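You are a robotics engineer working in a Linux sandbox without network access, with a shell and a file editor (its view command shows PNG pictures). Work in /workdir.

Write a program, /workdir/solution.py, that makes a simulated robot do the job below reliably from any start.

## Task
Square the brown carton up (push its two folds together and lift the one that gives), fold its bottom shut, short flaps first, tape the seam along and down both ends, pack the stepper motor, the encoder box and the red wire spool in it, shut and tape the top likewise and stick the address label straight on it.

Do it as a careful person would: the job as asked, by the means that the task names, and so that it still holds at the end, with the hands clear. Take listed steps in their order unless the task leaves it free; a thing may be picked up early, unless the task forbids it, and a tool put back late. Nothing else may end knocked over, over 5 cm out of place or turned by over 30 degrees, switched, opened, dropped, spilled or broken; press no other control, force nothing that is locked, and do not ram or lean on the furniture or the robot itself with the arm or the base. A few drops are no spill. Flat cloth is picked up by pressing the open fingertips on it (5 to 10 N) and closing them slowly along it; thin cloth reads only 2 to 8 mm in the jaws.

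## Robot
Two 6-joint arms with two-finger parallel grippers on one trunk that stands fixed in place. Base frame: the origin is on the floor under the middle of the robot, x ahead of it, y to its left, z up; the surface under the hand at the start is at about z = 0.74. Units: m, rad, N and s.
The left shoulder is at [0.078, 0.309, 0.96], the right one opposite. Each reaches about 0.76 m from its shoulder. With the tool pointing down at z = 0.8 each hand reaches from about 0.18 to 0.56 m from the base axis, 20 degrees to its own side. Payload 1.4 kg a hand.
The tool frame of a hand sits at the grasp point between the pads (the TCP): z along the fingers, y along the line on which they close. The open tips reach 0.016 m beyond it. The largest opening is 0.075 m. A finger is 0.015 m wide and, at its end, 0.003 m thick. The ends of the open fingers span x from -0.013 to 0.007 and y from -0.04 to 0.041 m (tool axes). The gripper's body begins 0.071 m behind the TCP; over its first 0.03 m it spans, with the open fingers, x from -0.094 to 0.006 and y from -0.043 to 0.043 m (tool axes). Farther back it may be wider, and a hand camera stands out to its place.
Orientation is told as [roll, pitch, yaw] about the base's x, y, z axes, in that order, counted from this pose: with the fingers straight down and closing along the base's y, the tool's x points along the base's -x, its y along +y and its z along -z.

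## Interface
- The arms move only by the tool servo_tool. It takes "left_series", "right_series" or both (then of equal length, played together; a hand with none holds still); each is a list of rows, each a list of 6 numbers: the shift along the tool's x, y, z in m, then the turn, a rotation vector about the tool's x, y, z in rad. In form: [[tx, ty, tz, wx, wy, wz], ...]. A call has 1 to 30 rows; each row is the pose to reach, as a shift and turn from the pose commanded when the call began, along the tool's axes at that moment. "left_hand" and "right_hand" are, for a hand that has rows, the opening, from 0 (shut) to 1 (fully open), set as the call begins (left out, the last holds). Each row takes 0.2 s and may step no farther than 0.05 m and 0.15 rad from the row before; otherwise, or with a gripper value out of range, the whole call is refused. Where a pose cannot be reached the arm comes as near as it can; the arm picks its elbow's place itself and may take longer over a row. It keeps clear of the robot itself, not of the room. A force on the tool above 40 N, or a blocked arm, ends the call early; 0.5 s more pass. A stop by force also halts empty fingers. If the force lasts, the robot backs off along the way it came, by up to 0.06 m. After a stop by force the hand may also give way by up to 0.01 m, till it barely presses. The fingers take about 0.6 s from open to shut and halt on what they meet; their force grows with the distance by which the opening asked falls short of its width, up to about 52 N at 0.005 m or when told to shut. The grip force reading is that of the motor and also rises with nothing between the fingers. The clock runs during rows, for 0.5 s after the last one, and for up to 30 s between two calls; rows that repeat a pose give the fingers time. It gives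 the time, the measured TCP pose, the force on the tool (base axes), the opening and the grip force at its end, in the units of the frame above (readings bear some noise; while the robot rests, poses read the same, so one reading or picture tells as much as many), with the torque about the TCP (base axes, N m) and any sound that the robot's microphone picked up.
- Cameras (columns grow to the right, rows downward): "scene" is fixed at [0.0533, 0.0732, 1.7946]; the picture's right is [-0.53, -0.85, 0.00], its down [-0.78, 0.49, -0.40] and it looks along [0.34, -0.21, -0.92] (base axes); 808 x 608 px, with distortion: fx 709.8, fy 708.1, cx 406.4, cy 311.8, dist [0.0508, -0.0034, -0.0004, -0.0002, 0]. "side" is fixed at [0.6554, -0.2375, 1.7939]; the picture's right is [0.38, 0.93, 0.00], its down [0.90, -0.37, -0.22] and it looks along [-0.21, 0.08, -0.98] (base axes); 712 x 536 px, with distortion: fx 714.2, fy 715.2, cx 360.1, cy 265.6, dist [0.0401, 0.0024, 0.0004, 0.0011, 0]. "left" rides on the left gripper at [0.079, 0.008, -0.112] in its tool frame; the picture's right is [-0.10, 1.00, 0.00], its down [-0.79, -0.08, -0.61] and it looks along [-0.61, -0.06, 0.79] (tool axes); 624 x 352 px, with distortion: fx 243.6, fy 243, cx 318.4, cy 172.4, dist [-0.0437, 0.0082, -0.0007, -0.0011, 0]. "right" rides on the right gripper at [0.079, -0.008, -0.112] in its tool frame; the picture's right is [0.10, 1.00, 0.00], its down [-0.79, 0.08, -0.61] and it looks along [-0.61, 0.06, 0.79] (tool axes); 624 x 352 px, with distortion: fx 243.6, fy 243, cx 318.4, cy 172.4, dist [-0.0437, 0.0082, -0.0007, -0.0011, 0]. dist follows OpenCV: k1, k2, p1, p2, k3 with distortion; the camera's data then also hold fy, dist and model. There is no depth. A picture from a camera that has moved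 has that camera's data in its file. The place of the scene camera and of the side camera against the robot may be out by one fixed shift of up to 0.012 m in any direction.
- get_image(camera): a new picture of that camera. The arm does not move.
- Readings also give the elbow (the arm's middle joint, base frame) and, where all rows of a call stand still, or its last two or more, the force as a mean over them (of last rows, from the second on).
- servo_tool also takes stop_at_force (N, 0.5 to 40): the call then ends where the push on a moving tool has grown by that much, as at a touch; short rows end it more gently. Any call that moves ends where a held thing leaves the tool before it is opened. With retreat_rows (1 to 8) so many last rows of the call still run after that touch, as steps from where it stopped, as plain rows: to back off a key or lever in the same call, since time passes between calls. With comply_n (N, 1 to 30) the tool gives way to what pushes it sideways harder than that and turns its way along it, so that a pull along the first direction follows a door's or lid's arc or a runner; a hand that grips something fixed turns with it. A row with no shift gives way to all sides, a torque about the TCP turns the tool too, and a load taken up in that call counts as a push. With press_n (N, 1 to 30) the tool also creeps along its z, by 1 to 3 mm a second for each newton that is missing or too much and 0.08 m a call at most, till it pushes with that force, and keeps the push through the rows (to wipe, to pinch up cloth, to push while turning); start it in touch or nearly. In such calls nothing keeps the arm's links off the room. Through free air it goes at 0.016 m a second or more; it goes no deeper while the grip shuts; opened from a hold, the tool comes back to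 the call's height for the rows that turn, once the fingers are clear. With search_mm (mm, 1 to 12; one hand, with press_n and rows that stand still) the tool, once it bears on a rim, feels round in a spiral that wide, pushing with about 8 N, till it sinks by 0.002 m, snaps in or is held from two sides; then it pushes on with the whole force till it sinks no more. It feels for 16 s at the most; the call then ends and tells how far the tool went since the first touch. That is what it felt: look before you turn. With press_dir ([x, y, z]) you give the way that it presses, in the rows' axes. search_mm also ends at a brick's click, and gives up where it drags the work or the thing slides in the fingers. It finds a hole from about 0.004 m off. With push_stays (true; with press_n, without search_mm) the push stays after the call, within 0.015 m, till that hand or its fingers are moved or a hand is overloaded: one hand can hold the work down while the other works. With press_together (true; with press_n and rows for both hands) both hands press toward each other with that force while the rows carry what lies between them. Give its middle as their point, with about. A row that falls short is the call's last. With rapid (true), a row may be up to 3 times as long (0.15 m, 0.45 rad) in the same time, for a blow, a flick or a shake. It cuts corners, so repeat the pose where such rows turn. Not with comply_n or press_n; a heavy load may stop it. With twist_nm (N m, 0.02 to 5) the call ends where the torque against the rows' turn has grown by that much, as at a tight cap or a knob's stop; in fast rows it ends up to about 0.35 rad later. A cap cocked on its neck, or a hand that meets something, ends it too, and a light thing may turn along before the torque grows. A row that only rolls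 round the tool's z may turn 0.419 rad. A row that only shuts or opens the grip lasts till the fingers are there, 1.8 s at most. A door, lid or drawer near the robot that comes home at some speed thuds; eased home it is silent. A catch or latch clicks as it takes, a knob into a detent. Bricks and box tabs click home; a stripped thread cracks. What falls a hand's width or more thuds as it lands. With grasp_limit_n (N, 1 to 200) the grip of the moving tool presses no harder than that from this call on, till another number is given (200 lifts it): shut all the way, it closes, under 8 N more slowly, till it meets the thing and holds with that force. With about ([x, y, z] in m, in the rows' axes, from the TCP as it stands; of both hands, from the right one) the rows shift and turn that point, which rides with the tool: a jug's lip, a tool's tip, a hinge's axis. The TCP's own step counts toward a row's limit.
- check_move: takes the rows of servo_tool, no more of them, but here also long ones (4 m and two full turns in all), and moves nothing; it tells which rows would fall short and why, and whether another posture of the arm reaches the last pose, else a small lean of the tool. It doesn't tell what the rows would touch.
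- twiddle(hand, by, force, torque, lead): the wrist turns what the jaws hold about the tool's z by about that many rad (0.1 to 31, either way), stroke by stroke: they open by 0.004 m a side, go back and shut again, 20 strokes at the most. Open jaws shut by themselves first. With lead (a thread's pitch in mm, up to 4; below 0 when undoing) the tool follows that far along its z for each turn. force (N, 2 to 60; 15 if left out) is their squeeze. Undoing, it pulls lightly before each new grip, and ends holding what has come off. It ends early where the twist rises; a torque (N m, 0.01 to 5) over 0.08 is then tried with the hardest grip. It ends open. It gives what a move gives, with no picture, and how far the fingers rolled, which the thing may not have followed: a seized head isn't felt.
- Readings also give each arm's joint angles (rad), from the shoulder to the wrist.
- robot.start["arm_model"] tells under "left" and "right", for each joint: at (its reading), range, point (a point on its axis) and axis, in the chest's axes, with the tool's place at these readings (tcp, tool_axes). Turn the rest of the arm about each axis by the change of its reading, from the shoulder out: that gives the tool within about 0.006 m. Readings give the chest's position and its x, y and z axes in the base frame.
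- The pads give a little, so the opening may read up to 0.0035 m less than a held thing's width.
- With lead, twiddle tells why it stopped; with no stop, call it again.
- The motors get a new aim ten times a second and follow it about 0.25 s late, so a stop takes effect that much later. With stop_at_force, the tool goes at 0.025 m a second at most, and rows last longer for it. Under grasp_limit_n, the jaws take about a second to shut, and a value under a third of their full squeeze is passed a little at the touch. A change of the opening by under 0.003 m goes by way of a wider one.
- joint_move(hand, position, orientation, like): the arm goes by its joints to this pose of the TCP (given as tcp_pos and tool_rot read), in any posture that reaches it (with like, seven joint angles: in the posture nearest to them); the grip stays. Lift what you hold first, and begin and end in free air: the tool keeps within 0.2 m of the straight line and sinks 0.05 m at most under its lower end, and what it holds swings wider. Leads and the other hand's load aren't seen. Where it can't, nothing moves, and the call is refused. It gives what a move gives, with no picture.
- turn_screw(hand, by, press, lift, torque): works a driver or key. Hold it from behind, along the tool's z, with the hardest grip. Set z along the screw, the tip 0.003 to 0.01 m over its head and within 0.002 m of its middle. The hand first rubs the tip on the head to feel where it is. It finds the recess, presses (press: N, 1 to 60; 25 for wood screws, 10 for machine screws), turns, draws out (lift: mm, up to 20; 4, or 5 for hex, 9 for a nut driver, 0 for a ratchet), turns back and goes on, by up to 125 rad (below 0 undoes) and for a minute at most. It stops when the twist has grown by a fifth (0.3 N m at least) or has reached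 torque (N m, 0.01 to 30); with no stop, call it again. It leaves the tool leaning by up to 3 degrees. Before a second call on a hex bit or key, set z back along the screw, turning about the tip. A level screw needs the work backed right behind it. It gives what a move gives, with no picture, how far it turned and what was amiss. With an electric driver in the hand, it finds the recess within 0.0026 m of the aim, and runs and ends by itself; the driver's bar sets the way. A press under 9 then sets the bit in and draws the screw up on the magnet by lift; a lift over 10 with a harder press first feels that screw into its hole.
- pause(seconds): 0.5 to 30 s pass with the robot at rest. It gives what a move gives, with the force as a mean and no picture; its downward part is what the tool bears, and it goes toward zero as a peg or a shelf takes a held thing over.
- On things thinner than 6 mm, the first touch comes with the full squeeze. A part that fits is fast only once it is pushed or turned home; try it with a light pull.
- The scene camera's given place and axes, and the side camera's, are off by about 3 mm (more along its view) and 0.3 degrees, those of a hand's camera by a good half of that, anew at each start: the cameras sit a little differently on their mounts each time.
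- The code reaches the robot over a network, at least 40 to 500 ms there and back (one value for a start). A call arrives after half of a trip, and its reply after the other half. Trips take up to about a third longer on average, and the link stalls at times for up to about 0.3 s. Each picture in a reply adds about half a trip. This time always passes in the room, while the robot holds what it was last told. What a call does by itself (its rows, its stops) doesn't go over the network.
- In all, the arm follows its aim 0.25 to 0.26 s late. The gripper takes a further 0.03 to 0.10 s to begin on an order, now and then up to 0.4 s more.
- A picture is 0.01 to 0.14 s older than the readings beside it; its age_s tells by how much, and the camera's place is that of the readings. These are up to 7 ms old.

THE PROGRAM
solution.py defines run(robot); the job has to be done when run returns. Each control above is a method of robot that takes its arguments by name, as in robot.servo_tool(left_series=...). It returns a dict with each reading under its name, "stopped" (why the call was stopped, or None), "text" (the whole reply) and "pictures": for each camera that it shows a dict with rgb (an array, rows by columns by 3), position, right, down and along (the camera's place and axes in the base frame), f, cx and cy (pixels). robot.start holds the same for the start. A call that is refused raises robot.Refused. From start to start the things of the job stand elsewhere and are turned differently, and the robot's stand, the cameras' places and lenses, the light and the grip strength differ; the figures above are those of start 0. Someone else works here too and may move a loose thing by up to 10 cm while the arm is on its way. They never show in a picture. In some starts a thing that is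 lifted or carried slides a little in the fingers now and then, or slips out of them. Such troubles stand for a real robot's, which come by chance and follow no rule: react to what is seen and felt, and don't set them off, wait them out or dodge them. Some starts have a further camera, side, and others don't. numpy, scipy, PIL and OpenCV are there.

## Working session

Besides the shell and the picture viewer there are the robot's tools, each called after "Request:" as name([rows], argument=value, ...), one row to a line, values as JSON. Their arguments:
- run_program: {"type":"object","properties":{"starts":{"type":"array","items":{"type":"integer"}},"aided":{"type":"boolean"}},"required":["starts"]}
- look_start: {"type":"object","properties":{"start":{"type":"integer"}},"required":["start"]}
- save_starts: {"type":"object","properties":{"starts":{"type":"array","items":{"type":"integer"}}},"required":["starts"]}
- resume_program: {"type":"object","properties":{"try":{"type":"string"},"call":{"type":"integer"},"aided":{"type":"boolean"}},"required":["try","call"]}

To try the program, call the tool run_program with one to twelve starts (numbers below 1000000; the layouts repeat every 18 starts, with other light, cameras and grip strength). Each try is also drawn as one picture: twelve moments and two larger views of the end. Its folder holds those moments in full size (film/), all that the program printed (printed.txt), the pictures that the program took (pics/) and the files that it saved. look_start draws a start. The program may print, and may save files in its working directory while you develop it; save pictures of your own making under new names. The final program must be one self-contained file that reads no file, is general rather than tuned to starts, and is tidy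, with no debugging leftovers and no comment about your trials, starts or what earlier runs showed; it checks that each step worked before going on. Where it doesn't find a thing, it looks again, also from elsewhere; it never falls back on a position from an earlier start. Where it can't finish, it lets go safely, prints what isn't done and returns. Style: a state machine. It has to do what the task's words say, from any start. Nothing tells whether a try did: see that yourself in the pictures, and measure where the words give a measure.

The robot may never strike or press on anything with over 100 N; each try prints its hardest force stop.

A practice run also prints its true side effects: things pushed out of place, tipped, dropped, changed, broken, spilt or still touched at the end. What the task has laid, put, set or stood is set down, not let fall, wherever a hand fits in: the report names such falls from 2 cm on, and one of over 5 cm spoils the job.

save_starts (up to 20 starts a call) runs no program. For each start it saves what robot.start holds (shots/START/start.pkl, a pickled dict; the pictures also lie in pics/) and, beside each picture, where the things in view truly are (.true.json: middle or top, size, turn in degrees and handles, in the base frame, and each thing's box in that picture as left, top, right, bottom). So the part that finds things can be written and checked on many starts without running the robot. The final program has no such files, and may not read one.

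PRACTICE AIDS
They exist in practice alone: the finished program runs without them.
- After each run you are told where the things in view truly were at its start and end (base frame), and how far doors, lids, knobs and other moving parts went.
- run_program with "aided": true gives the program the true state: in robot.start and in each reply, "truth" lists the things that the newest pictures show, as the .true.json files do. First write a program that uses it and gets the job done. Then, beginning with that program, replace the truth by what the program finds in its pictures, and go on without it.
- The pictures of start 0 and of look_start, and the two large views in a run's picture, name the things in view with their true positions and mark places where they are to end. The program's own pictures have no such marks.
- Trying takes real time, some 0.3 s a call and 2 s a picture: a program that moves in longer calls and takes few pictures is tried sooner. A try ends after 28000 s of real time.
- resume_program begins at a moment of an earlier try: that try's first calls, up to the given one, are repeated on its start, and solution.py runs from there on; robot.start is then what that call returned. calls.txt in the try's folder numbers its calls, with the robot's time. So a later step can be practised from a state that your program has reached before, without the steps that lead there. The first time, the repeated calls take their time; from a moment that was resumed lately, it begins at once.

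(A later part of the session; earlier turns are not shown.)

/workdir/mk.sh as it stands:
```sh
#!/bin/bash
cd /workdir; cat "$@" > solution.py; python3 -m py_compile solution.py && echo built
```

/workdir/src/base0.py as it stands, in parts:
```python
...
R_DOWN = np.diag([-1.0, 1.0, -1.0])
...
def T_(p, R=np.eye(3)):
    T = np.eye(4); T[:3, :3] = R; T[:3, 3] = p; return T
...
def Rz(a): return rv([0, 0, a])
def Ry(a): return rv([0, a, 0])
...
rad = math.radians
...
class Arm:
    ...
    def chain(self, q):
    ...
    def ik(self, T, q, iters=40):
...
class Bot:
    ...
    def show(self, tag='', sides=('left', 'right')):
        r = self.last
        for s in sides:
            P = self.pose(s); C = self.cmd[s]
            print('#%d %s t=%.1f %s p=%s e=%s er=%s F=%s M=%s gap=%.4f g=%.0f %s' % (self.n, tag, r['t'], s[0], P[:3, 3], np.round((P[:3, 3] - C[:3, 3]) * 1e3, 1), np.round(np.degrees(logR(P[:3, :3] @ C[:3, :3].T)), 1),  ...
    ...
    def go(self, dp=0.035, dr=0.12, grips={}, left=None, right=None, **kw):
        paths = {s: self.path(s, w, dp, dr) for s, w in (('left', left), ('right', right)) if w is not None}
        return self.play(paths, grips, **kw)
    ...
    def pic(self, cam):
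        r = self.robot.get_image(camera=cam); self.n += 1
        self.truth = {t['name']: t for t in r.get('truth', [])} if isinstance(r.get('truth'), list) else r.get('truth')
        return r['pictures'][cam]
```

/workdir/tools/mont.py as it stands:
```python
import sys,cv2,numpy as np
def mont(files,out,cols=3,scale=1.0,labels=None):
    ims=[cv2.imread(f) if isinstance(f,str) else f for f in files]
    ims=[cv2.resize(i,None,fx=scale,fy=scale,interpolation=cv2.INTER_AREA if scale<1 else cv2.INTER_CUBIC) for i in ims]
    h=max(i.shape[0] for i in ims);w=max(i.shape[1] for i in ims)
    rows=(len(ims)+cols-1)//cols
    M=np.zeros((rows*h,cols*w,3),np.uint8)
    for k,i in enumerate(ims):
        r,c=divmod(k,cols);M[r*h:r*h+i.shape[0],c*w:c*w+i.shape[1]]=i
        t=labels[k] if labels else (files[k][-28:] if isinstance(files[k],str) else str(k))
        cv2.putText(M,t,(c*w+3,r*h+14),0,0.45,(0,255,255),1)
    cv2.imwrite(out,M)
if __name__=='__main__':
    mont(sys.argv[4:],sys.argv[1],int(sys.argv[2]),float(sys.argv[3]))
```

Request:
run_program(starts=[10], aided=true)

```text
start 10: the program ran to its end; ended at 11 s after 15 calls; force stops 0; side effects: none; picture: runs/002_start10/film.png
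truly, at the start (base frame, m): brown carton middle [0.45, -0.11, 0.742], turned -90.0 degrees; stepper motor middle [0.615, 0.005, 0.77], turned -65.0 degrees; brown carton inside top [0.41, -0.11, 0.823], turned -90.0 degrees; encoder box middle [0.308, 0.22, 0.762], turned 65.0 degrees; red wire spool middle [0.505, 0.165, 0.759], turned 92.0 degrees; address label middle [0.575, 0.145, 0.815], turned -90.0 degrees; brown carton left bottom flap middle [0.368, -0.08, 0.748], turned to 0.0 degrees (shut 90.0, open 0.0); brown carton front bottom flap middle [0.364, -0.11, 0.742], turned to 0.0 degrees (shut 90.0, open 0.0); brown carton left wall middle [0.45, -0.08, 0.748], turned to 2.0 degrees (shut 90.0, open 0.0); brown carton back bottom flap middle [0.364, -0.27, 0.751], turned to 0.0 degrees (shut 90.0, open 0.0); brown carton right bottom flap middle [0.368, -0.3, 0.745], turned to -0.0 degrees (shut 90.0, open 0.0); brown carton back wall middle [0.45, -0.27, 0.751], turned to 178.0 degrees (shut 90.0, open 0.0); brown carton left top flap middle [0.532, -0.08, 0.748], turned to 0.0 degrees (shut 90.0, open 0.0); brown carton front top flap middle [0.536, -0.11, 0.742], turned to 0.0 degrees (shut 90.0, open 0.0); brown carton right wall middle [0.45, -0.3, 0.745], turned to 2.0 degrees (shut 90.0, open 0.0); brown carton back top flap middle [0.536, -0.27, 0.751], turned to 0.0 degrees (shut 90.0, open 0.0)
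truly, at the end (base frame, m): brown carton middle [0.45, -0.11, 0.742], turned -90.0 degrees; stepper motor middle [0.615, 0.005, 0.77], turned -65.0 degrees; brown carton inside top [0.41, -0.11, 0.823], turned -90.0 degrees; encoder box middle [0.308, 0.22, 0.762], turned 65.0 degrees; red wire spool middle [0.505, 0.165, 0.759], turned 92.0 degrees; address label middle [0.575, 0.145, 0.815], turned -90.0 degrees; label feeder middle [0.611, 0.145, 0.777], turned -90.0 degrees; brown carton back bottom flap middle [0.364, -0.27, 0.751], turned to 0.0 degrees (shut 90.0, open 0.0); brown carton right bottom flap middle [0.368, -0.3, 0.745], turned to -0.0 degrees (shut 90.0, open 0.0); brown carton left wall middle [0.45, -0.08, 0.748], turned to 2.0 degrees (shut 90.0, open 0.0); brown carton left top flap middle [0.532, -0.08, 0.748], turned to 0.0 degrees (shut 90.0, open 0.0); brown carton back wall middle [0.45, -0.27, 0.751], turned to 178.0 degrees (shut 90.0, open 0.0); brown carton left bottom flap middle [0.368, -0.08, 0.748], turned to 0.0 degrees (shut 90.0, open 0.0); brown carton right wall middle [0.45, -0.3, 0.745], turned to 2.0 degrees (shut 90.0, open 0.0); brown carton front top flap middle [0.536, -0.11, 0.742], turned to 0.0 degrees (shut 90.0, open 0.0); brown carton front bottom flap middle [0.364, -0.11, 0.742], turned to 0.0 degrees (shut 90.0, open 0.0)
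truly, parts that move: brown carton left bottom flap turns from 90 (shut) to 0 (open) degrees: 0 at the start, 0 to 0 on the way, 0 at the end; brown carton front bottom flap turns from 90 (shut) to 0 (open) degrees: 0 at the start, 0 to 0 on the way, 0 at the end; brown carton left wall turns from 90 (shut) to 0 (open) degrees: 2 at the start, 2 to 2 on the way, 2 at the end; brown carton back bottom flap turns from 90 (shut) to 0 (open) degrees: 0 at the start, 0 to 0 on the way, 0 at the end; brown carton right bottom flap turns from 90 (shut) to 0 (open) degrees: -0 at the start, -0 to -0 on the way, -0 at the end; brown carton back wall turns from 90 (shut) to 0 (open) degrees: 178 at the start, 178 to 178 on the way, 178 at the end; brown carton left top flap turns from 90 (shut) to 0 (open) degrees: 0 at the start, 0 to 0 on the way, 0 at the end; brown carton front top flap turns from 90 (shut) to 0 (open) degrees: 0 at the start, 0 to 0 on the way, 0 at the end

right_force: [-11.8, 8.1, -3.9]
right_torque: [-0.15, -0.05, -0.05]
right_finger_gap: 0.0752
right_grip_force: 0.1
right_joint angles: [-0.632, 0.876, 0.0, 0.784, 1.477, 1.583, -0.632]
right_elbow: [0.242, -0.4316, 1.128]
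right joints allow a turn about the tool's z of: [0.524, -1.396]
chest position: [0.0001, 0.0, 0.9601]
chest axes: [[1.0, 0.0, 0.0], [0.0, 1.0, 0.0], [0.0, 0.0, 1.0]]
dict_keys(['stopped', 'text', 't', 'left_tcp_pos', 'left_tool_rot', 'left_force', 'left_torque', 'left_finger_gap', 'left_grip_force', 'left_joint angles', 'left_elbow', 'right_tcp_pos', 'right_tool_rot', 'right_force', 'right_torque', 'right_finger_gap', 'right_grip_force', 'right_joint angles', 'right_elbow', "right joints allow a turn about the tool's z of", 'chest position', 'chest axes', 'truth', 'pictures']) []
#1 moved t=3.4 l p=[0.3021 0.1428 0.9969] e=[ 0.1 -0.1  0. ] er=[0. 0. 0.] F=[0.1, -0.4, -0.2] M=[-0.03, -0.03, -0.02] gap=0.0747 g=0 
#1 moved t=3.4 r p=[ 0.3971 -0.5815  0.9268] e=[-2.9 -1.5 -3.2] er=[-0.8  0.2  0. ] F=[-11.8, 8.1, -3.9] M=[-0.15, -0.05, -0.05] gap=0.0752 g=0 
taken
dict_keys(['stopped', 'text', 'taken', 'truth', 'pictures'])
1.5564796924591064
#3 2 t=4.9 l p=[0.3022 0.1429 0.9969] e=[0.2 0.  0. ] er=[0. 0. 0.] F=[0.1, -1.1, -1.3] M=[0.0, 0.01, -0.01] gap=0.0747 g=0 
#3 2 t=4.9 r p=[ 0.4234 -0.5815  0.9013] e=[-56.6  -1.5  41.3] er=[-0.1  0.3  0.1] F=[-9.8, 6.4, -3.1] M=[-0.1, 0.01, 0.0] gap=0.0752 g=0 
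#5 3 t=5.8 l p=[0.3023 0.1431 0.9969] e=[0.3 0.2 0. ] er=[-0.  -0.   0.1] F=[1.8, 0.3, 0.4] M=[0.01, -0.01, -0.02] gap=0.0747 g=0 
#5 3 t=5.8 r p=[ 0.4372 -0.5689  0.8999] e=[-82.8 -18.9  49.9] er=[-0.7 -0.2  0.2] F=[8.6, -5.2, 0.4] M=[0.15, 0.07, 0.07] gap=0.0752 g=0 
#7 4 t=8.2 l p=[0.3022 0.1429 0.9969] e=[0.2 0.  0. ] er=[0. 0. 0.] F=[-0.3, -0.2, -0.5] M=[0.01, 0.0, -0.01] gap=0.0747 g=0 
#7 4 t=8.2 r p=[ 0.3965 -0.5181  0.8873] e=[-83.5 -18.1  47.3] er=[-0.2 -0.1  0.4] F=[9.9, -5.0, 0.7] M=[0.02, 0.1, 0.03] gap=0.0752 g=0 
#9 5 t=10.7 l p=[0.4503 0.1382 0.905 ] e=[ 0.3 -1.8  5. ] er=[-0.3 -0.9  0.2] F=[-3.1, -0.5, 0.3] M=[0.0, -0.05, 0.04] gap=0.0747 g=0 
#9 5 t=10.7 r p=[ 0.3172 -0.3182  0.9938] e=[-82.8 -18.2  43.8] er=[-0.2 -0.2 -0.1] F=[2.0, 0.7, -0.5] M=[0.04, -0.04, -0.03] gap=0.0752 g=0 
right hand would fall short: row 1 (row 1: joint 4 at its end (1 is at the shoulder); short by 0.19 m and 0.0 rad; no clear posture reaches the last pose from here)
dict_keys(['stopped', 'text', 'right hand would fall short', 'truth', 'pictures'])
```

```bash
cd /workdir; ls -R runs/002_start10 | head -60; head -c 600 runs/002_start10/calls.txt; head -c 2500 runs/002_start10/printed.txt | tail -c 1200; python3 tools/mont.py v/a.png 3 1 runs/002_start10/pics/*_right.png runs/002_start10/pics/*_left.png
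```

```text
runs/002_start10:
calls.txt
film
film.png
pics
printed.txt
solution.py

runs/002_start10/film:
00_0s.png
01_0s.png
02_6s.png
03_6s.png
04_6s.png
05_11s.png
06_11s.png
07_11s.png
08_11s.png
09_11s.png
10_11s.png
11_11s.png

runs/002_start10/pics:
000_left.json
000_left.png
000_right.json
000_right.png
000_scene.json
000_scene.png
000_side.json
000_side.png
002_right.json
002_right.png
003_side.json
003_side.png
005_right.json
005_right.png
008_right.json
008_right.png
010_right.json
010_right.png
012_left.json
012_left.png
013_right.json
013_right.png
015_side.json
015_side.png
016_scene.json
016_scene.png
1 3.4 s servo_tool
2 3.5 s get_image
3 3.6 s get_image
4 4.9 s servo_tool
5 5.0 s get_image
6 5.8 s servo_tool
7 5.8 s get_image
8 8.2 s servo_tool
9 8.3 s get_image
10 10.7 s servo_tool
11 10.8 s get_image
12 10.8 s get_image
13 10.9 s get_image
14 11.0 s get_image
15 11.2 s check_move
s': 'turns', 'axis': [0.0, -1.0, 0.03], 'pivot': [0.408, -0.08, 0.748], 'now': 0.0, 'shut_open': [90.0, 0.0]}, {'name': 'brown carton front bottom flap', 'centre': [0.364, -0.11, 0.742], 'handles': [[0.331, -0.074, 0.742]], 'moves': 'turns', 'axis': [0.0, 1.0, 0.0], 'pivot': [0.404, -0.11, 0.742], 'now': 0.0, 'shut_open': [90.0, 0.0]}, {'name': 'brown carton left wall', 'centre': [0.45, -0.08, 0.748], 'moves': 'turns', 'axis': [-1.0, 0.0, 0.0], 'pivot': [0.45, -0.16, 0.749], 'now': 2.0, 'shut_open': [90.0, 0.0]}, {'name': 'brown carton back bottom flap', 'centre': [0.364, -0.27, 0.751], 'handles': [[0.332, -0.305, 0.751]], 'moves': 'turns', 'axis': [0.0, -1.0, 0.0], 'pivot': [0.404, -0.27, 0.751], 'now': 0.0, 'shut_open': [90.0, 0.0]}, {'name': 'brown carton right bottom flap', 'centre': [0.368, -0.3, 0.745], 'handles': [[0.335, -0.274, 0.744]], 'moves': 'turns', 'axis': [0.0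, 1.0, -0.03], 'pivot': [0.408, -0.3, 0.745], 'now': -0.0, 'shut_open': [90.0, 0.0]}, {'name': 'brown carton back wall', 'centre': [0.45, -0.27, 0.751], 'moves': 'turns', 'axis': [-1.0, 0.0, 0.0], 'pivot': [0.45, -0.38, 0.749], 'now': 178.0, 'shut_open': [90.0, 0.0]}, {'name': 'brown carton left top flap', 'cen
```

View /workdir/v/a.png

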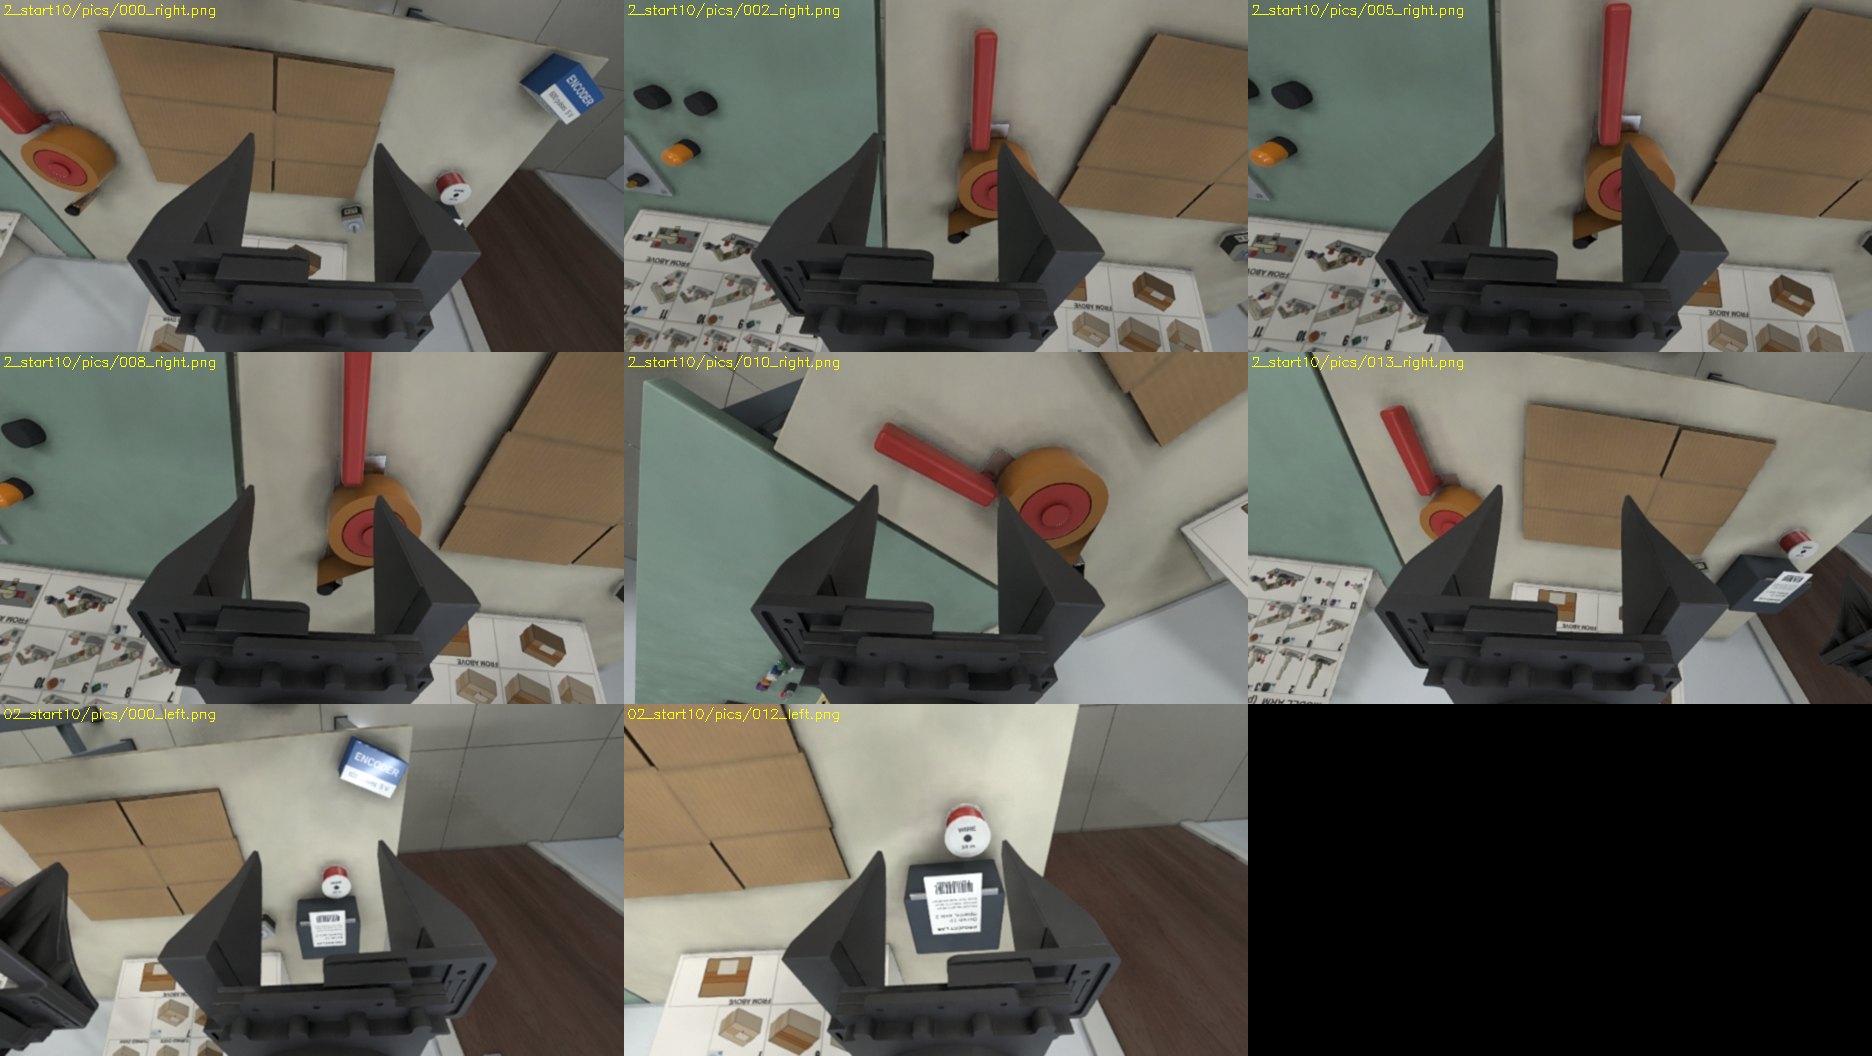

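View /workdir/runs/002_start10/film.png

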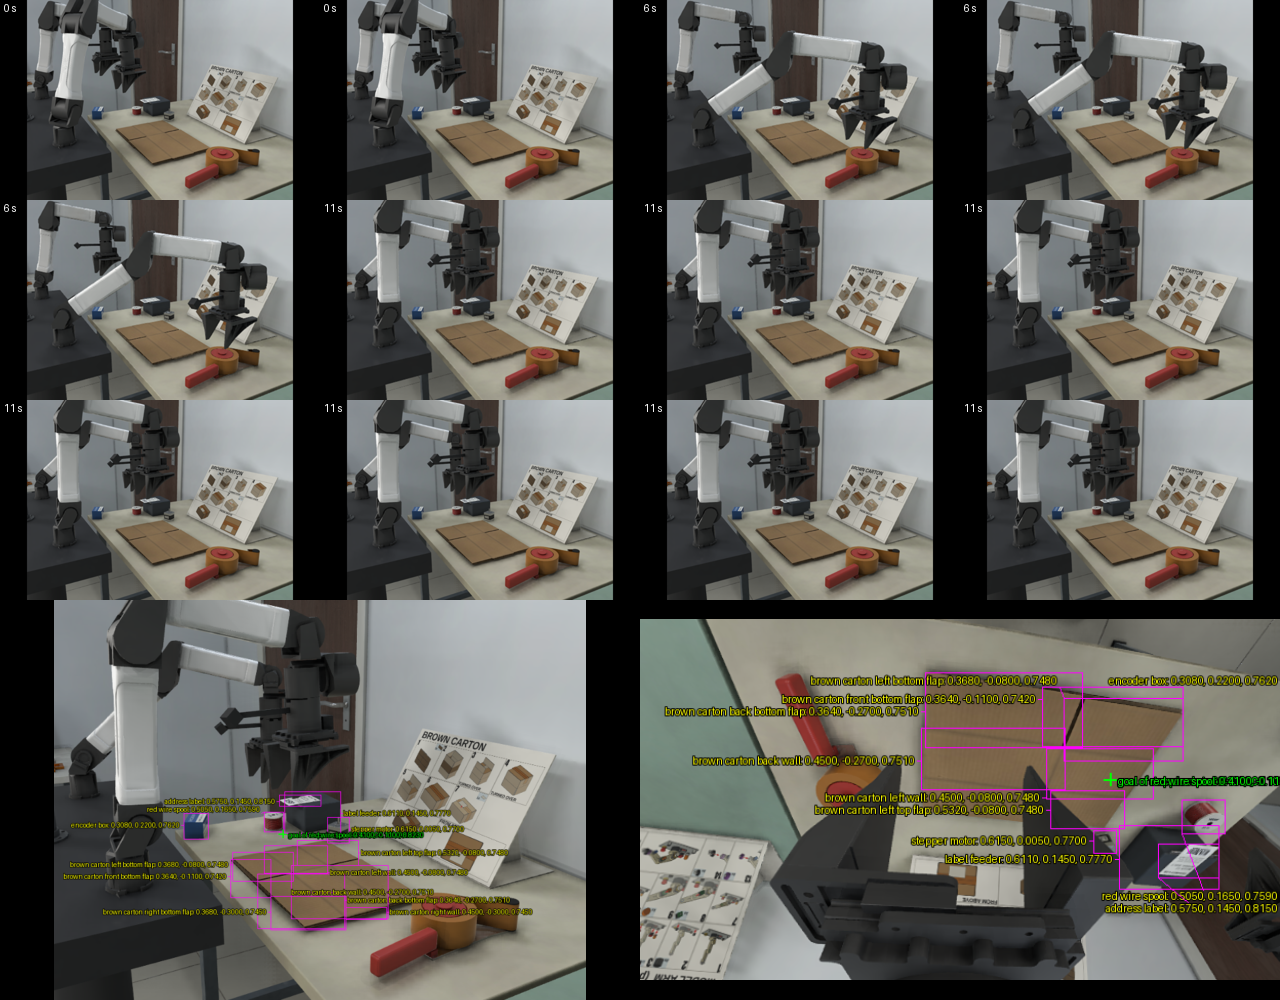

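```bash
cd /workdir; cat > tools/off.py <<'EOF'
import sys,pickle
exec(open('/workdir/src/base0.py').read())
ST=pickle.load(open('/workdir/shots/10/start.pkl','rb'))
ARM={s:Arm(ST,s) for s in ('left','right')}
def tilt(yaw,t,roll=0): return Rz(yaw)@Ry(-t)@R_DOWN@Rz(roll)
def solve(s,T):
    a=ARM[s]; best=None
    az=math.atan2(T[1,3]-a.pt[0][1],T[0,3]-a.pt[0][0])*a.ax[0][2]
    for q in ([az,0.5,1.2,1.0,1.57,0],[az,0.,2.2,-0.5,1.57,0],[az,0.5,1.2,1.0,1.57,1.5],[az,0.5,1.2,1.0,1.57,-1.5]):
        q,e=a.ik(T,q)
        if best is None or e<best[1]: best=(q,e)
        if e<1e-3: break
    return best
EOF
python3 - <<'EOF'
exec(open('/workdir/tools/off.py').read())
a=ARM['right']
for q in ([0,0,1.571,0,1.571,0],[0,0,1.571,1.5,1.571,0]):
    T,p,x=a.chain(q);print(T[:3]);print(p);print(x)
# radial reach against tilt and height
for z in (0.756,0.83,0.91,1.0,1.1):
    s='z=%.2f '%z
    for t in (0,15,30,45,60,90):
        ok=[r for r in np.arange(0.1,0.8,0.01) if solve('right',T_([0.06+r,-0.3,z],tilt(0,rad(t))))[1]<1e-3]
        s+=' t%d:%s'%(t,('%.2f-%.2f'%(min(ok),max(ok))) if ok else '-')
    print(s)
for t in (0,15,30,40):
    print(t,solve('left',T_([0.45,0.01,0.756],tilt(rad(-90),rad(t)))),solve('right',T_([0.45,-0.39,0.756],tilt(rad(90),rad(t)))))
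EOF
```

```text
[[-0.0001 -0.0003  1.      0.5655]
 [-0.      1.      0.0003 -0.2998]
 [-1.     -0.     -0.0001  1.24  ]]
[[ 0.0602 -0.3     0.9192]
 [ 0.0802 -0.3     0.9601]
 [ 0.0802 -0.2999  1.2241]
 [ 0.3252 -0.2999  1.2841]
 [ 0.3992 -0.2998  1.3235]
 [ 0.4345 -0.2998  1.284 ]]
[[ 0.      0.      1.    ]
 [-0.0005  1.      0.    ]
 [-0.0005  1.     -0.    ]
 [-0.0005  1.      0.    ]
 [-0.0001 -0.     -1.    ]
 [ 1.      0.0004 -0.0001]]
[[-0.9975 -0.0005  0.0706  0.2983]
 [-0.0005  1.     -0.0001 -0.2999]
 [-0.0706 -0.0002 -0.9975  1.0412]]
[[ 0.0602 -0.3     0.9192]
 [ 0.0802 -0.3     0.9601]
 [ 0.0802 -0.2999  1.2241]
 [ 0.3252 -0.2999  1.2841]
 [ 0.3698 -0.2998  1.2131]
 [ 0.3329 -0.2999  1.175 ]]
[[ 0.      0.      1.    ]
 [-0.0005  1.      0.    ]
 [-0.0005  1.     -0.    ]
 [-0.0005  1.      0.    ]
 [-0.9975 -0.0005 -0.0706]
 [ 0.0706 -0.0001 -0.9975]]
z=0.76  t0:0.10-0.49 t15:0.12-0.55 t30:0.19-0.61 t45:0.25-0.67 t60:0.32-0.72 t90:0.58-0.75
z=0.83  t0:0.10-0.48 t15:0.10-0.54 t30:0.10-0.61 t45:0.21-0.67 t60:0.29-0.72 t90:0.55-0.77
z=0.91  t0:0.10-0.44 t15:0.10-0.52 t30:0.10-0.58 t45:0.11-0.65 t60:0.18-0.71 t90:0.45-0.77
z=1.00  t0:0.10-0.35 t15:0.10-0.46 t30:0.10-0.54 t45:0.10-0.61 t60:0.11-0.68 t90:0.24-0.77
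z=1.10  t0:- t15:- t30:0.12-0.46 t45:0.10-0.54 t60:0.10-0.62 t90:0.18-0.74
0 (array([ 0.7086,  1.2146,  0.82  ,  1.1069,  1.5709, -0.8626]), np.float64(8.411680887346232e-05)) (array([-0.1179,  0.7355,  1.76  ,  0.6462,  1.5709, -1.6882]), np.float64(1.9730502320919485e-05))
15 (array([ 0.6389,  1.0043,  1.2175,  0.7615,  1.3615, -0.9156]), np.float64(2.323424879157599e-05)) (array([-0.2287,  0.7589,  1.6873,  0.756 ,  1.3158, -1.8067]), np.float64(8.907619962527025e-05))
30 (array([ 0.5612,  0.8889,  1.4812,  0.4737,  1.1337, -0.9433]), np.float64(3.242488726578623e-05)) (array([-0.334 ,  0.843 ,  1.5609,  0.9246,  1.0788, -1.9513]), np.float64(2.419258932849025e-06))
40 (array([ 0.5078,  0.8506,  1.6175,  0.2863,  0.9743, -0.9429]), np.float64(9.185890824122282e-05)) (array([-0.397 ,  0.9342,  1.4411,  1.0797,  0.9362, -2.0595]), np.float64(0.0023392662773434464))
```

```bash
cd /workdir; cat >> src/base0.py <<'EOF'

def tilt(yaw, t, roll=0): return Rz(yaw) @ Ry(-t) @ R_DOWN @ Rz(roll)
def sh(T, *d):
    T = T.copy(); T[:3, 3] += d if len(d) == 3 else d[0]; return T
def tip(p, R): return T_(np.asarray(p) - 0.016 * R[:, 2], R)
def tr(r):
    t = r.get('truth') or []
    return {x['name'].replace('brown carton ', ''): x for x in t}
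def cs(r):
    T = tr(r); s = ''
    c = T.get('brown carton')
    if c: s += 'C%s y%s t%s ' % (c['centre'], c['yaw'], c['tilt'])
    for n, x in T.items():
        if 'now' in x: s += ''.join(w[0] for w in n.split()) + ':%d ' % x['now']
    return s
EOF
cat > exp/e2.py <<'EOF'
def run(robot):
    b = Bot(robot)
    RL = tilt(rad(-90), rad(50), rad(-90)); RR = tilt(rad(90), rad(35), rad(90))
    print(RL, RR)
    L = tip([0.45, 0.012, 0.74], RL); Rr = tip([0.45, -0.395, 0.74], RR)
    b.go(left=[sh(L,0,0,0.1), sh(L,0,0,0.02)], right=[sh(Rr,0,0,0.12), sh(Rr,0,0,0.02)], grips={'left':0,'right':0}); b.show('above')
    for z in (0.012,0.008,0.004,0,-0.004,-0.008):
        b.go(left=sh(L,0,0,z), right=sh(Rr,0,0,z)); b.show('z%.3f'%z)
    b.pic('scene'); b.pic('side'); b.pic('left'); b.pic('right')
    b.go(left=sh(L,0,0,-0.002), right=sh(Rr,0,0,0.0))
    for y in (0.01,0.015,0.02,0.025):
        r=b.go(left=sh(L,0,-y+0.005,-0.002), right=sh(Rr,0,y,0)); b.show('y%.3f'%y); print(cs(r))
    for a in (5,10,20,30,45,60,75,90):
        r=b.go(right=sh(Rr,0,0.025+0.16*(1-math.cos(rad(a))),0.16*math.sin(rad(a))*(1 if a<20 else 0.85)),dp=0.01); b.show('a%d'%a); print(cs(r))
        if a in (20,60,90): b.pic('scene')
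    b.pic('side')
    r=b.go(right=sh(b.cmd['right'],0,-0.06,0.03)); print(cs(r))
    for k in range(3): r=robot.pause(seconds=3); print(cs(r))
    b.pic('scene')
EOF
./mk.sh src/base0.py exp/e2.py
```

```text
built
```

Request:
run_program(starts=[10], aided=true)

```text
start 10: the program ran to its end; ended at 34 s after 33 calls; force stops 0; side effects: spares carton right is still touched; spares carton left is still touched; picture: runs/003_start10/film.png
truly, at the start (base frame, m): brown carton middle [0.45, -0.11, 0.742], turned -90.0 degrees; stepper motor middle [0.615, 0.005, 0.77], turned -65.0 degrees; brown carton inside top [0.41, -0.11, 0.823], turned -90.0 degrees; encoder box middle [0.308, 0.22, 0.762], turned 65.0 degrees; red wire spool middle [0.505, 0.165, 0.759], turned 92.0 degrees; address label middle [0.575, 0.145, 0.815], turned -90.0 degrees; brown carton left bottom flap middle [0.368, -0.08, 0.748], turned to 0.0 degrees (shut 90.0, open 0.0); brown carton front bottom flap middle [0.364, -0.11, 0.742], turned to 0.0 degrees (shut 90.0, open 0.0); brown carton left wall middle [0.45, -0.08, 0.748], turned to 2.0 degrees (shut 90.0, open 0.0); brown carton back bottom flap middle [0.364, -0.27, 0.751], turned to 0.0 degrees (shut 90.0, open 0.0); brown carton right bottom flap middle [0.368, -0.3, 0.745], turned to -0.0 degrees (shut 90.0, open 0.0); brown carton back wall middle [0.45, -0.27, 0.751], turned to 178.0 degrees (shut 90.0, open 0.0); brown carton left top flap middle [0.532, -0.08, 0.748], turned to 0.0 degrees (shut 90.0, open 0.0); brown carton front top flap middle [0.536, -0.11, 0.742], turned to 0.0 degrees (shut 90.0, open 0.0); brown carton right wall middle [0.45, -0.3, 0.745], turned to 2.0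 degrees (shut 90.0, open 0.0); brown carton back top flap middle [0.536, -0.27, 0.751], turned to 0.0 degrees (shut 90.0, open 0.0)
truly, at the end (base frame, m): brown carton middle [0.453, -0.101, 0.762], turned -91.0 degrees; stepper motor middle [0.615, 0.005, 0.77], turned -65.0 degrees; brown carton inside top [0.412, -0.086, 0.842], turned -91.0 degrees; encoder box middle [0.308, 0.22, 0.762], turned 65.0 degrees; red wire spool middle [0.505, 0.165, 0.759], turned 92.0 degrees; address label middle [0.576, 0.145, 0.815], turned -90.0 degrees; brown carton right wall middle [0.451, -0.246, 0.855], turned to 53.3 degrees (shut 90.0, open 0.0); brown carton left wall middle [0.453, -0.026, 0.817], turned to 53.3 degrees (shut 90.0, open 0.0); brown carton right bottom flap middle [0.368, -0.245, 0.854], turned to -0.0 degrees (shut 90.0, open 0.0); brown carton right top flap middle [0.533, -0.246, 0.855], turned to -0.1 degrees (shut 90.0, open 0.0); brown carton left top flap middle [0.535, -0.027, 0.817], turned to 0.0 degrees (shut 90.0, open 0.0); brown carton back wall middle [0.451, -0.171, 0.909], turned to 126.7 degrees (shut 90.0, open 0.0); brown carton left bottom flap middle [0.37, -0.025, 0.816], turned to 0.0 degrees (shut 90.0, open 0.0); brown carton back bottom flap middle [0.364, -0.17, 0.908], turned to 0.0 degrees (shut 90.0, open 0.0); brown carton back top flap middle [0.537, -0.172, 0.91], turned to 0.0 degrees (shut 90.0, open 0.0); brown carton front top flap middle [0.539, -0.102, 0.763], turned to 0.0 degrees (shut 90.0, open 0.0)
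truly, parts that move: brown carton left bottom flap turns from 90 (shut) to 0 (open) degrees: 0 at the start, 0 to 0 on the way, 0 at the end; brown carton front bottom flap turns from 90 (shut) to 0 (open) degrees: 0 at the start, 0 to 0 on the way, 0 at the end; brown carton left wall turns from 90 (shut) to 0 (open) degrees: 2 at the start, 2 to 85.4 on the way, 53.3 at the end; brown carton back bottom flap turns from 90 (shut) to 0 (open) degrees: 0 at the start, 0 to 0 on the way, 0 at the end; brown carton right bottom flap turns from 90 (shut) to 0 (open) degrees: -0 at the start, -0 to -0 on the way, -0 at the end; brown carton back wall turns from 90 (shut) to 0 (open) degrees: 178 at the start, 94.6 to 178 on the way, 126.7 at the end; brown carton left top flap turns from 90 (shut) to 0 (open) degrees: 0 at the start, 0 to 0 on the way, 0 at the end; brown carton front top flap turns from 90 (shut) to 0 (open) degrees: 0 at the start, 0 to 0 on the way, 0 at the end
15.2 r p=[ 0.4539 -0.3858  0.792 ] e=[  3.9 -16.3  -7.6] er=[-2.3 -1.8  0.1] F=[3.5, -6.8, -3.6] M=[0.04, -0.2, 0.0] gap=0.0000 g=45 
C[0.451, -0.112, 0.751] y-90.0 t5 rw:2 lw:2 bw:178 ltf:0 rbf:0 lbf:0 btf:0 ftf:0 bbf:0 
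#21 a30 t=16.4 l p=[0.4531 0.0069 0.7552] e=[3.1 2.6 6.9] er=[-0.5  0.1  0.3] F=[-2.3, 3.5, 3.2] M=[-0.03, -0.09, 0.01] gap=0.0002 g=44 
#21 a30 t=16.4 r p=[ 0.4564 -0.3818  0.8123] e=[  6.4 -24.1  -8.8] er=[-3.6 -2.4  0. ] F=[-2.1, -5.2, 0.0] M=[0.03, -0.15, -0.02] gap=0.0000 g=45 
C[0.452, -0.111, 0.757] y-90.0 t8 rw:2 lw:2 bw:178 ltf:0 rtf:0 rbf:0 lbf:0 btf:0 ftf:0 
#22 a45 t=17.8 l p=[0.4534 0.008  0.7551] e=[3.4 3.7 6.8] er=[-0.4  0.3  0.4] F=[-3.4, 4.5, 4.2] M=[0.02, -0.19, 0.05] gap=0.0002 g=44 
#22 a45 t=17.8 r p=[ 0.4592 -0.3732  0.8418] e=[  9.2 -40.9  -7.5] er=[-6.8 -3.6 -0.3] F=[3.8, -10.8, 1.3] M=[0.06, -0.04, -0.07] gap=0.0000 g=44 
C[0.453, -0.109, 0.766] y-89.0 t13 rw:2 lw:2 bw:178 ltf:0 rtf:0 rbf:0 lbf:0 ftf:0 btf:0 bbf:0 
#23 a60 t=19.1 l p=[0.4541 0.0115 0.7548] e=[4.1 7.2 6.5] er=[-0.3  0.8  0.8] F=[-2.1, 7.0, 4.8] M=[0.04, -0.23, 0.07] gap=0.0002 g=44 
#23 a60 t=19.1 r p=[ 0.4666 -0.3606  0.8634] e=[ 16.6 -61.4  -7.5] er=[-10.5  -5.9  -0.8] F=[-5.9, -10.7, 2.4] M=[-0.06, -0.17, -0.03] gap=0.0000 g=45 
C[0.456, -0.103, 0.772] y-88.0 t16 rw:2 lw:2 ltf:0 bw:178 rtf:0 rbf:0 lbf:0 ftf:0 btf:0 bbf:0 
#25 a75 t=20.8 l p=[0.4552 0.0209 0.7551] e=[ 5.2 16.6  6.8] er=[0.2 2.  1.7] F=[-1.8, 9.3, 6.6] M=[0.3, -0.24, -0.08] gap=0.0002 g=43 
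#25 a75 t=20.8 r p=[ 0.4769 -0.3422  0.8809] e=[ 26.9 -81.6  -3.6] er=[-14.5  -8.7  -1.4] F=[2.8, -18.1, 5.6] M=[-0.11, -0.01, 0.09] gap=0.0000 g=44 
C[0.461, -0.091, 0.778] y-86.0 t19 rw:2 lw:2 ltf:0 bw:178 rbf:0 rtf:0 lbf:0 ftf:0 bbf:0 btf:0 
#26 a90 t=22.4 l p=[0.4548 0.0208 0.7552] e=[ 4.8 16.5  6.9] er=[0.2 1.9 1.6] F=[-0.5, 7.8, 4.3] M=[-0.01, -0.08, 0.08] gap=0.0002 g=44 
#26 a90 t=22.4 r p=[ 0.4571 -0.2297  0.8864] e=[  7.1 -10.5  -2.7] er=[-2.3 -2.3 -0. ] F=[0.1, -1.3, 0.2] M=[-0.08, -0.15, 0.01] gap=0.0000 g=45 
C[0.457, -0.098, 0.744] y-88.0 t1 rw:85 lw:85 rbf:0 rtf:0 ltf:0 lbf:0 bw:94 bbf:0 ftf:0 btf:0 
C[0.452, -0.098, 0.762] y-91.0 t11 rw:52 lw:52 rbf:0 rtf:0 ltf:0 bw:128 lbf:0 bbf:0 btf:0 ftf:0 
C[0.453, -0.099, 0.762] y-91.0 t11 rw:52 lw:52 rbf:0 rtf:0 ltf:0 bw:127 lbf:0 bbf:0 btf:0 ftf:0 
C[0.453, -0.1, 0.762] y-91.0 t11 rw:53 lw:53 rbf:0 rtf:0 ltf:0 bw:127 lbf:0 bbf:0 btf:0 ftf:0 
C[0.453, -0.101, 0.762] y-91.0 t10 rw:53 lw:53 rbf:0 rtf:0 ltf:0 bw:126 lbf:0 bbf:0 btf:0 ftf:0
```

```bash
cd /workdir; head -42 runs/003_start10/printed.txt | tail -36 | cut -c1-170; python3 tools/mont.py v/a.png 3 0.75 $(ls runs/003_start10/pics/*.png | grep -v 000_)
```

```text
#1 above t=3.2 r p=[ 0.4502 -0.4075  0.7776] e=[ 0.2 -3.3  4.5] er=[-0.2  0.   0. ] F=[-11.6, 6.3, 1.9] M=[-0.12, 0.02, 0.0] gap=0.0000 g=44 
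#2 z0.012 t=4.0 l p=[0.4506 0.0233 0.763 ] e=[ 0.6 -1.   0.7] er=[ 0.3  0.1 -0. ] F=[-2.2, 0.2, 1.4] M=[0.04, 0.02, -0.01] gap=0.0002 g=43 
#2 z0.012 t=4.0 r p=[ 0.4512 -0.406   0.7712] e=[ 1.2 -1.8  6.1] er=[-0.3 -0.3  0.2] F=[-8.1, 3.0, 2.8] M=[-0.2, -0.16, 0.07] gap=0.0000 g=45 
#3 z0.008 t=4.8 l p=[0.4512 0.0234 0.7602] e=[ 1.2 -0.9  1.9] er=[ 0.3 -0.1  0.1] F=[-0.4, 0.5, 1.7] M=[0.06, 0.03, 0.05] gap=0.0002 g=43 
#3 z0.008 t=4.8 r p=[ 0.4516 -0.4058  0.7707] e=[ 1.6 -1.6  9.6] er=[-0.2 -0.4  0.2] F=[-4.5, 1.4, 4.2] M=[-0.2, -0.13, 0.04] gap=0.0000 g=44 
#4 z0.004 t=5.6 l p=[0.4524 0.0231 0.759 ] e=[ 2.4 -1.2  4.7] er=[ 0.1 -0.5  0.1] F=[-1.1, 0.5, 2.4] M=[0.1, 0.01, 0.0] gap=0.0002 g=44 
#4 z0.004 t=5.6 r p=[ 0.4509 -0.4043  0.7692] e=[ 0.9 -0.1 12.1] er=[ 0.3 -0.4  0.1] F=[-5.4, 3.6, 5.2] M=[-0.18, -0.13, 0.03] gap=0.0000 g=44 
#5 z0.000 t=6.3 l p=[0.4537 0.0224 0.7579] e=[ 3.7 -1.9  7.6] er=[-0.  -0.9  0.1] F=[-2.0, 0.8, 2.7] M=[0.24, -0.12, 0.04] gap=0.0002 g=44 
#5 z0.000 t=6.3 r p=[ 0.451  -0.4016  0.7675] e=[ 1.   2.6 14.4] er=[ 0.8 -0.4  0.1] F=[-2.4, 1.8, 4.5] M=[-0.17, -0.02, 0.12] gap=0.0000 g=45 
#6 z-0.004 t=7.1 l p=[0.4548 0.022  0.7539] e=[ 4.8 -2.3  7.6] er=[-0.6 -1.3 -0.2] F=[-2.3, 0.2, 3.0] M=[0.11, -0.04, 0.03] gap=0.0002 g=43 
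#6 z-0.004 t=7.1 r p=[ 0.4516 -0.4016  0.7647] e=[ 1.6  2.6 15.6] er=[ 1.  -0.5  0.1] F=[-1.0, 0.8, 5.2] M=[-0.18, -0.24, 0.03] gap=0.0000 g=44 
#7 z-0.008 t=7.8 l p=[0.4545 0.0215 0.7537] e=[ 4.5 -2.8 11.4] er=[-0.7 -1.1 -0.2] F=[-3.0, 2.6, 3.7] M=[0.06, -0.11, 0.04] gap=0.0002 g=43 
#7 z-0.008 t=7.8 r p=[ 0.4533 -0.4012  0.7641] e=[ 3.3  3.  19. ] er=[ 1.  -0.8  0.2] F=[3.2, -2.0, 3.4] M=[-0.22, -0.2, 0.12] gap=0.0000 g=45 
#13 y0.010 t=9.8 l p=[0.4536 0.0194 0.7543] e=[3.6 0.1 6. ] er=[-0.7 -0.6  0.1] F=[-1.0, 1.3, 2.9] M=[-0.03, 0.06, -0.05] gap=0.0002 g=44 
#13 y0.010 t=9.8 r p=[ 0.4523 -0.3938  0.7606] e=[2.3 0.4 7.5] er=[ 1.  -0.8  0. ] F=[-2.5, -0.4, 3.2] M=[-0.17, -0.22, 0.02] gap=0.0000 g=44 
C[0.45, -0.11, 0.742] y-90.0 t0 rw:2 lw:2 bw:178 rbf:0 ltf:0 lbf:0 btf:0 bbf:0 ftf:0 
#14 y0.015 t=10.5 l p=[0.4537 0.0171 0.7547] e=[3.7 2.8 6.4] er=[-0.5 -0.2  0.4] F=[-3.8, 2.3, 2.0] M=[-0.04, 0.05, -0.06] gap=0.0002 g=44 
#14 y0.015 t=10.5 r p=[ 0.4523 -0.3911  0.7596] e=[ 2.3 -1.9  6.5] er=[ 0.7 -1.1 -0.3] F=[5.7, -4.8, 2.9] M=[-0.18, -0.08, 0.19] gap=0.0000 g=44 
C[0.45, -0.11, 0.742] y-90.0 t0 rw:2 lw:2 bw:178 rbf:0 ltf:0 lbf:0 btf:0 bbf:0 ftf:0 
#15 y0.020 t=11.3 l p=[0.4512 0.0089 0.7552] e=[ 1.2 -0.4  6.9] er=[-0.4 -0.2 -0.1] F=[1.6, 0.7, 2.2] M=[-0.02, 0.09, -0.07] gap=0.0002 g=43 
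#15 y0.020 t=11.3 r p=[ 0.4525 -0.3899  0.7596] e=[ 2.5 -5.7  6.5] er=[ 0.3 -1.2 -0.5] F=[3.4, -4.8, 3.1] M=[-0.1, -0.05, 0.11] gap=0.0000 g=44 
C[0.45, -0.111, 0.742] y-90.0 t0 rw:2 lw:2 bw:178 ltf:0 rbf:0 lbf:0 ftf:0 btf:0 bbf:0 
#16 y0.025 t=12.1 l p=[0.4527 0.0062 0.7552] e=[2.7 1.9 6.9] er=[-0.5 -0.   0.2] F=[-3.2, 2.2, 1.8] M=[0.0, -0.07, -0.06] gap=0.0002 g=44 
#16 y0.025 t=12.1 r p=[ 0.4529 -0.3887  0.7597] e=[ 2.9 -9.5  6.6] er=[-0.4 -1.4 -0.6] F=[8.8, -8.4, 0.7] M=[0.05, 0.0, -0.02] gap=0.0000 g=45 
C[0.451, -0.113, 0.742] y-90.0 t0 rw:2 lw:2 bw:178 ltf:0 rbf:0 lbf:0 btf:0 bbf:0 ftf:0 
#17 a5 t=13.0 l p=[0.4527 0.0062 0.7554] e=[2.7 1.9 7.1] er=[-0.5 -0.   0.2] F=[-2.0, 3.0, 3.0] M=[0.05, -0.06, -0.04] gap=0.0002 g=43 
#17 a5 t=13.0 r p=[ 0.4524 -0.3887  0.762 ] e=[  2.4 -10.1  -5.1] er=[-0.8 -1.2 -0.4] F=[2.0, -3.7, -1.6] M=[0.02, -0.13, -0.04] gap=0.0000 g=44 
C[0.451, -0.113, 0.742] y-90.0 t0 rw:2 lw:2 bw:178 ltf:0 rbf:0 lbf:0 btf:0 bbf:0 ftf:0 
#18 a10 t=14.0 l p=[0.4527 0.0061 0.7554] e=[2.7 1.8 7.1] er=[-0.5 -0.   0.2] F=[-2.5, 3.4, 2.9] M=[-0.04, -0.01, -0.04] gap=0.0002 g=43 
#18 a10 t=14.0 r p=[ 0.4533 -0.3879  0.7742] e=[  3.3 -11.2  -6.7] er=[-1.5 -1.6 -0. ] F=[7.4, -6.2, -3.4] M=[0.03, -0.1, -0.04] gap=0.0000 g=45 
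C[0.451, -0.113, 0.746] y-90.0 t2 rw:2 lw:2 bw:178 ltf:0 rbf:0 lbf:0 btf:0 ftf:0 bbf:0 
#19 a20 t=15.2 l p=[0.4528 0.0063 0.7555] e=[2.8 2.  7.2] er=[-0.5 -0.   0.2] F=[-2.4, 2.8, 3.1] M=[-0.04, -0.09, -0.01] gap=0.0002 g=44 
#19 a20 t=15.2 r p=[ 0.4539 -0.3858  0.792 ] e=[  3.9 -16.3  -7.6] er=[-2.3 -1.8  0.1] F=[3.5, -6.8, -3.6] M=[0.04, -0.2, 0.0] gap=0.0000 g=45 
C[0.451, -0.112, 0.751] y-90.0 t5 rw:2 lw:2 bw:178 ltf:0 rbf:0 lbf:0 btf:0 ftf:0 bbf:0 
#21 a30 t=16.4 l p=[0.4531 0.0069 0.7552] e=[3.1 2.6 6.9] er=[-0.5  0.1  0.3] F=[-2.3, 3.5, 3.2] M=[-0.03, -0.09, 0.01] gap=0.0002 g=44 
#21 a30 t=16.4 r p=[ 0.4564 -0.3818  0.8123] e=[  6.4 -24.1  -8.8] er=[-3.6 -2.4  0. ] F=[-2.1, -5.2, 0.0] M=[0.03, -0.15, -0.02] gap=0.0000 g=45 
```

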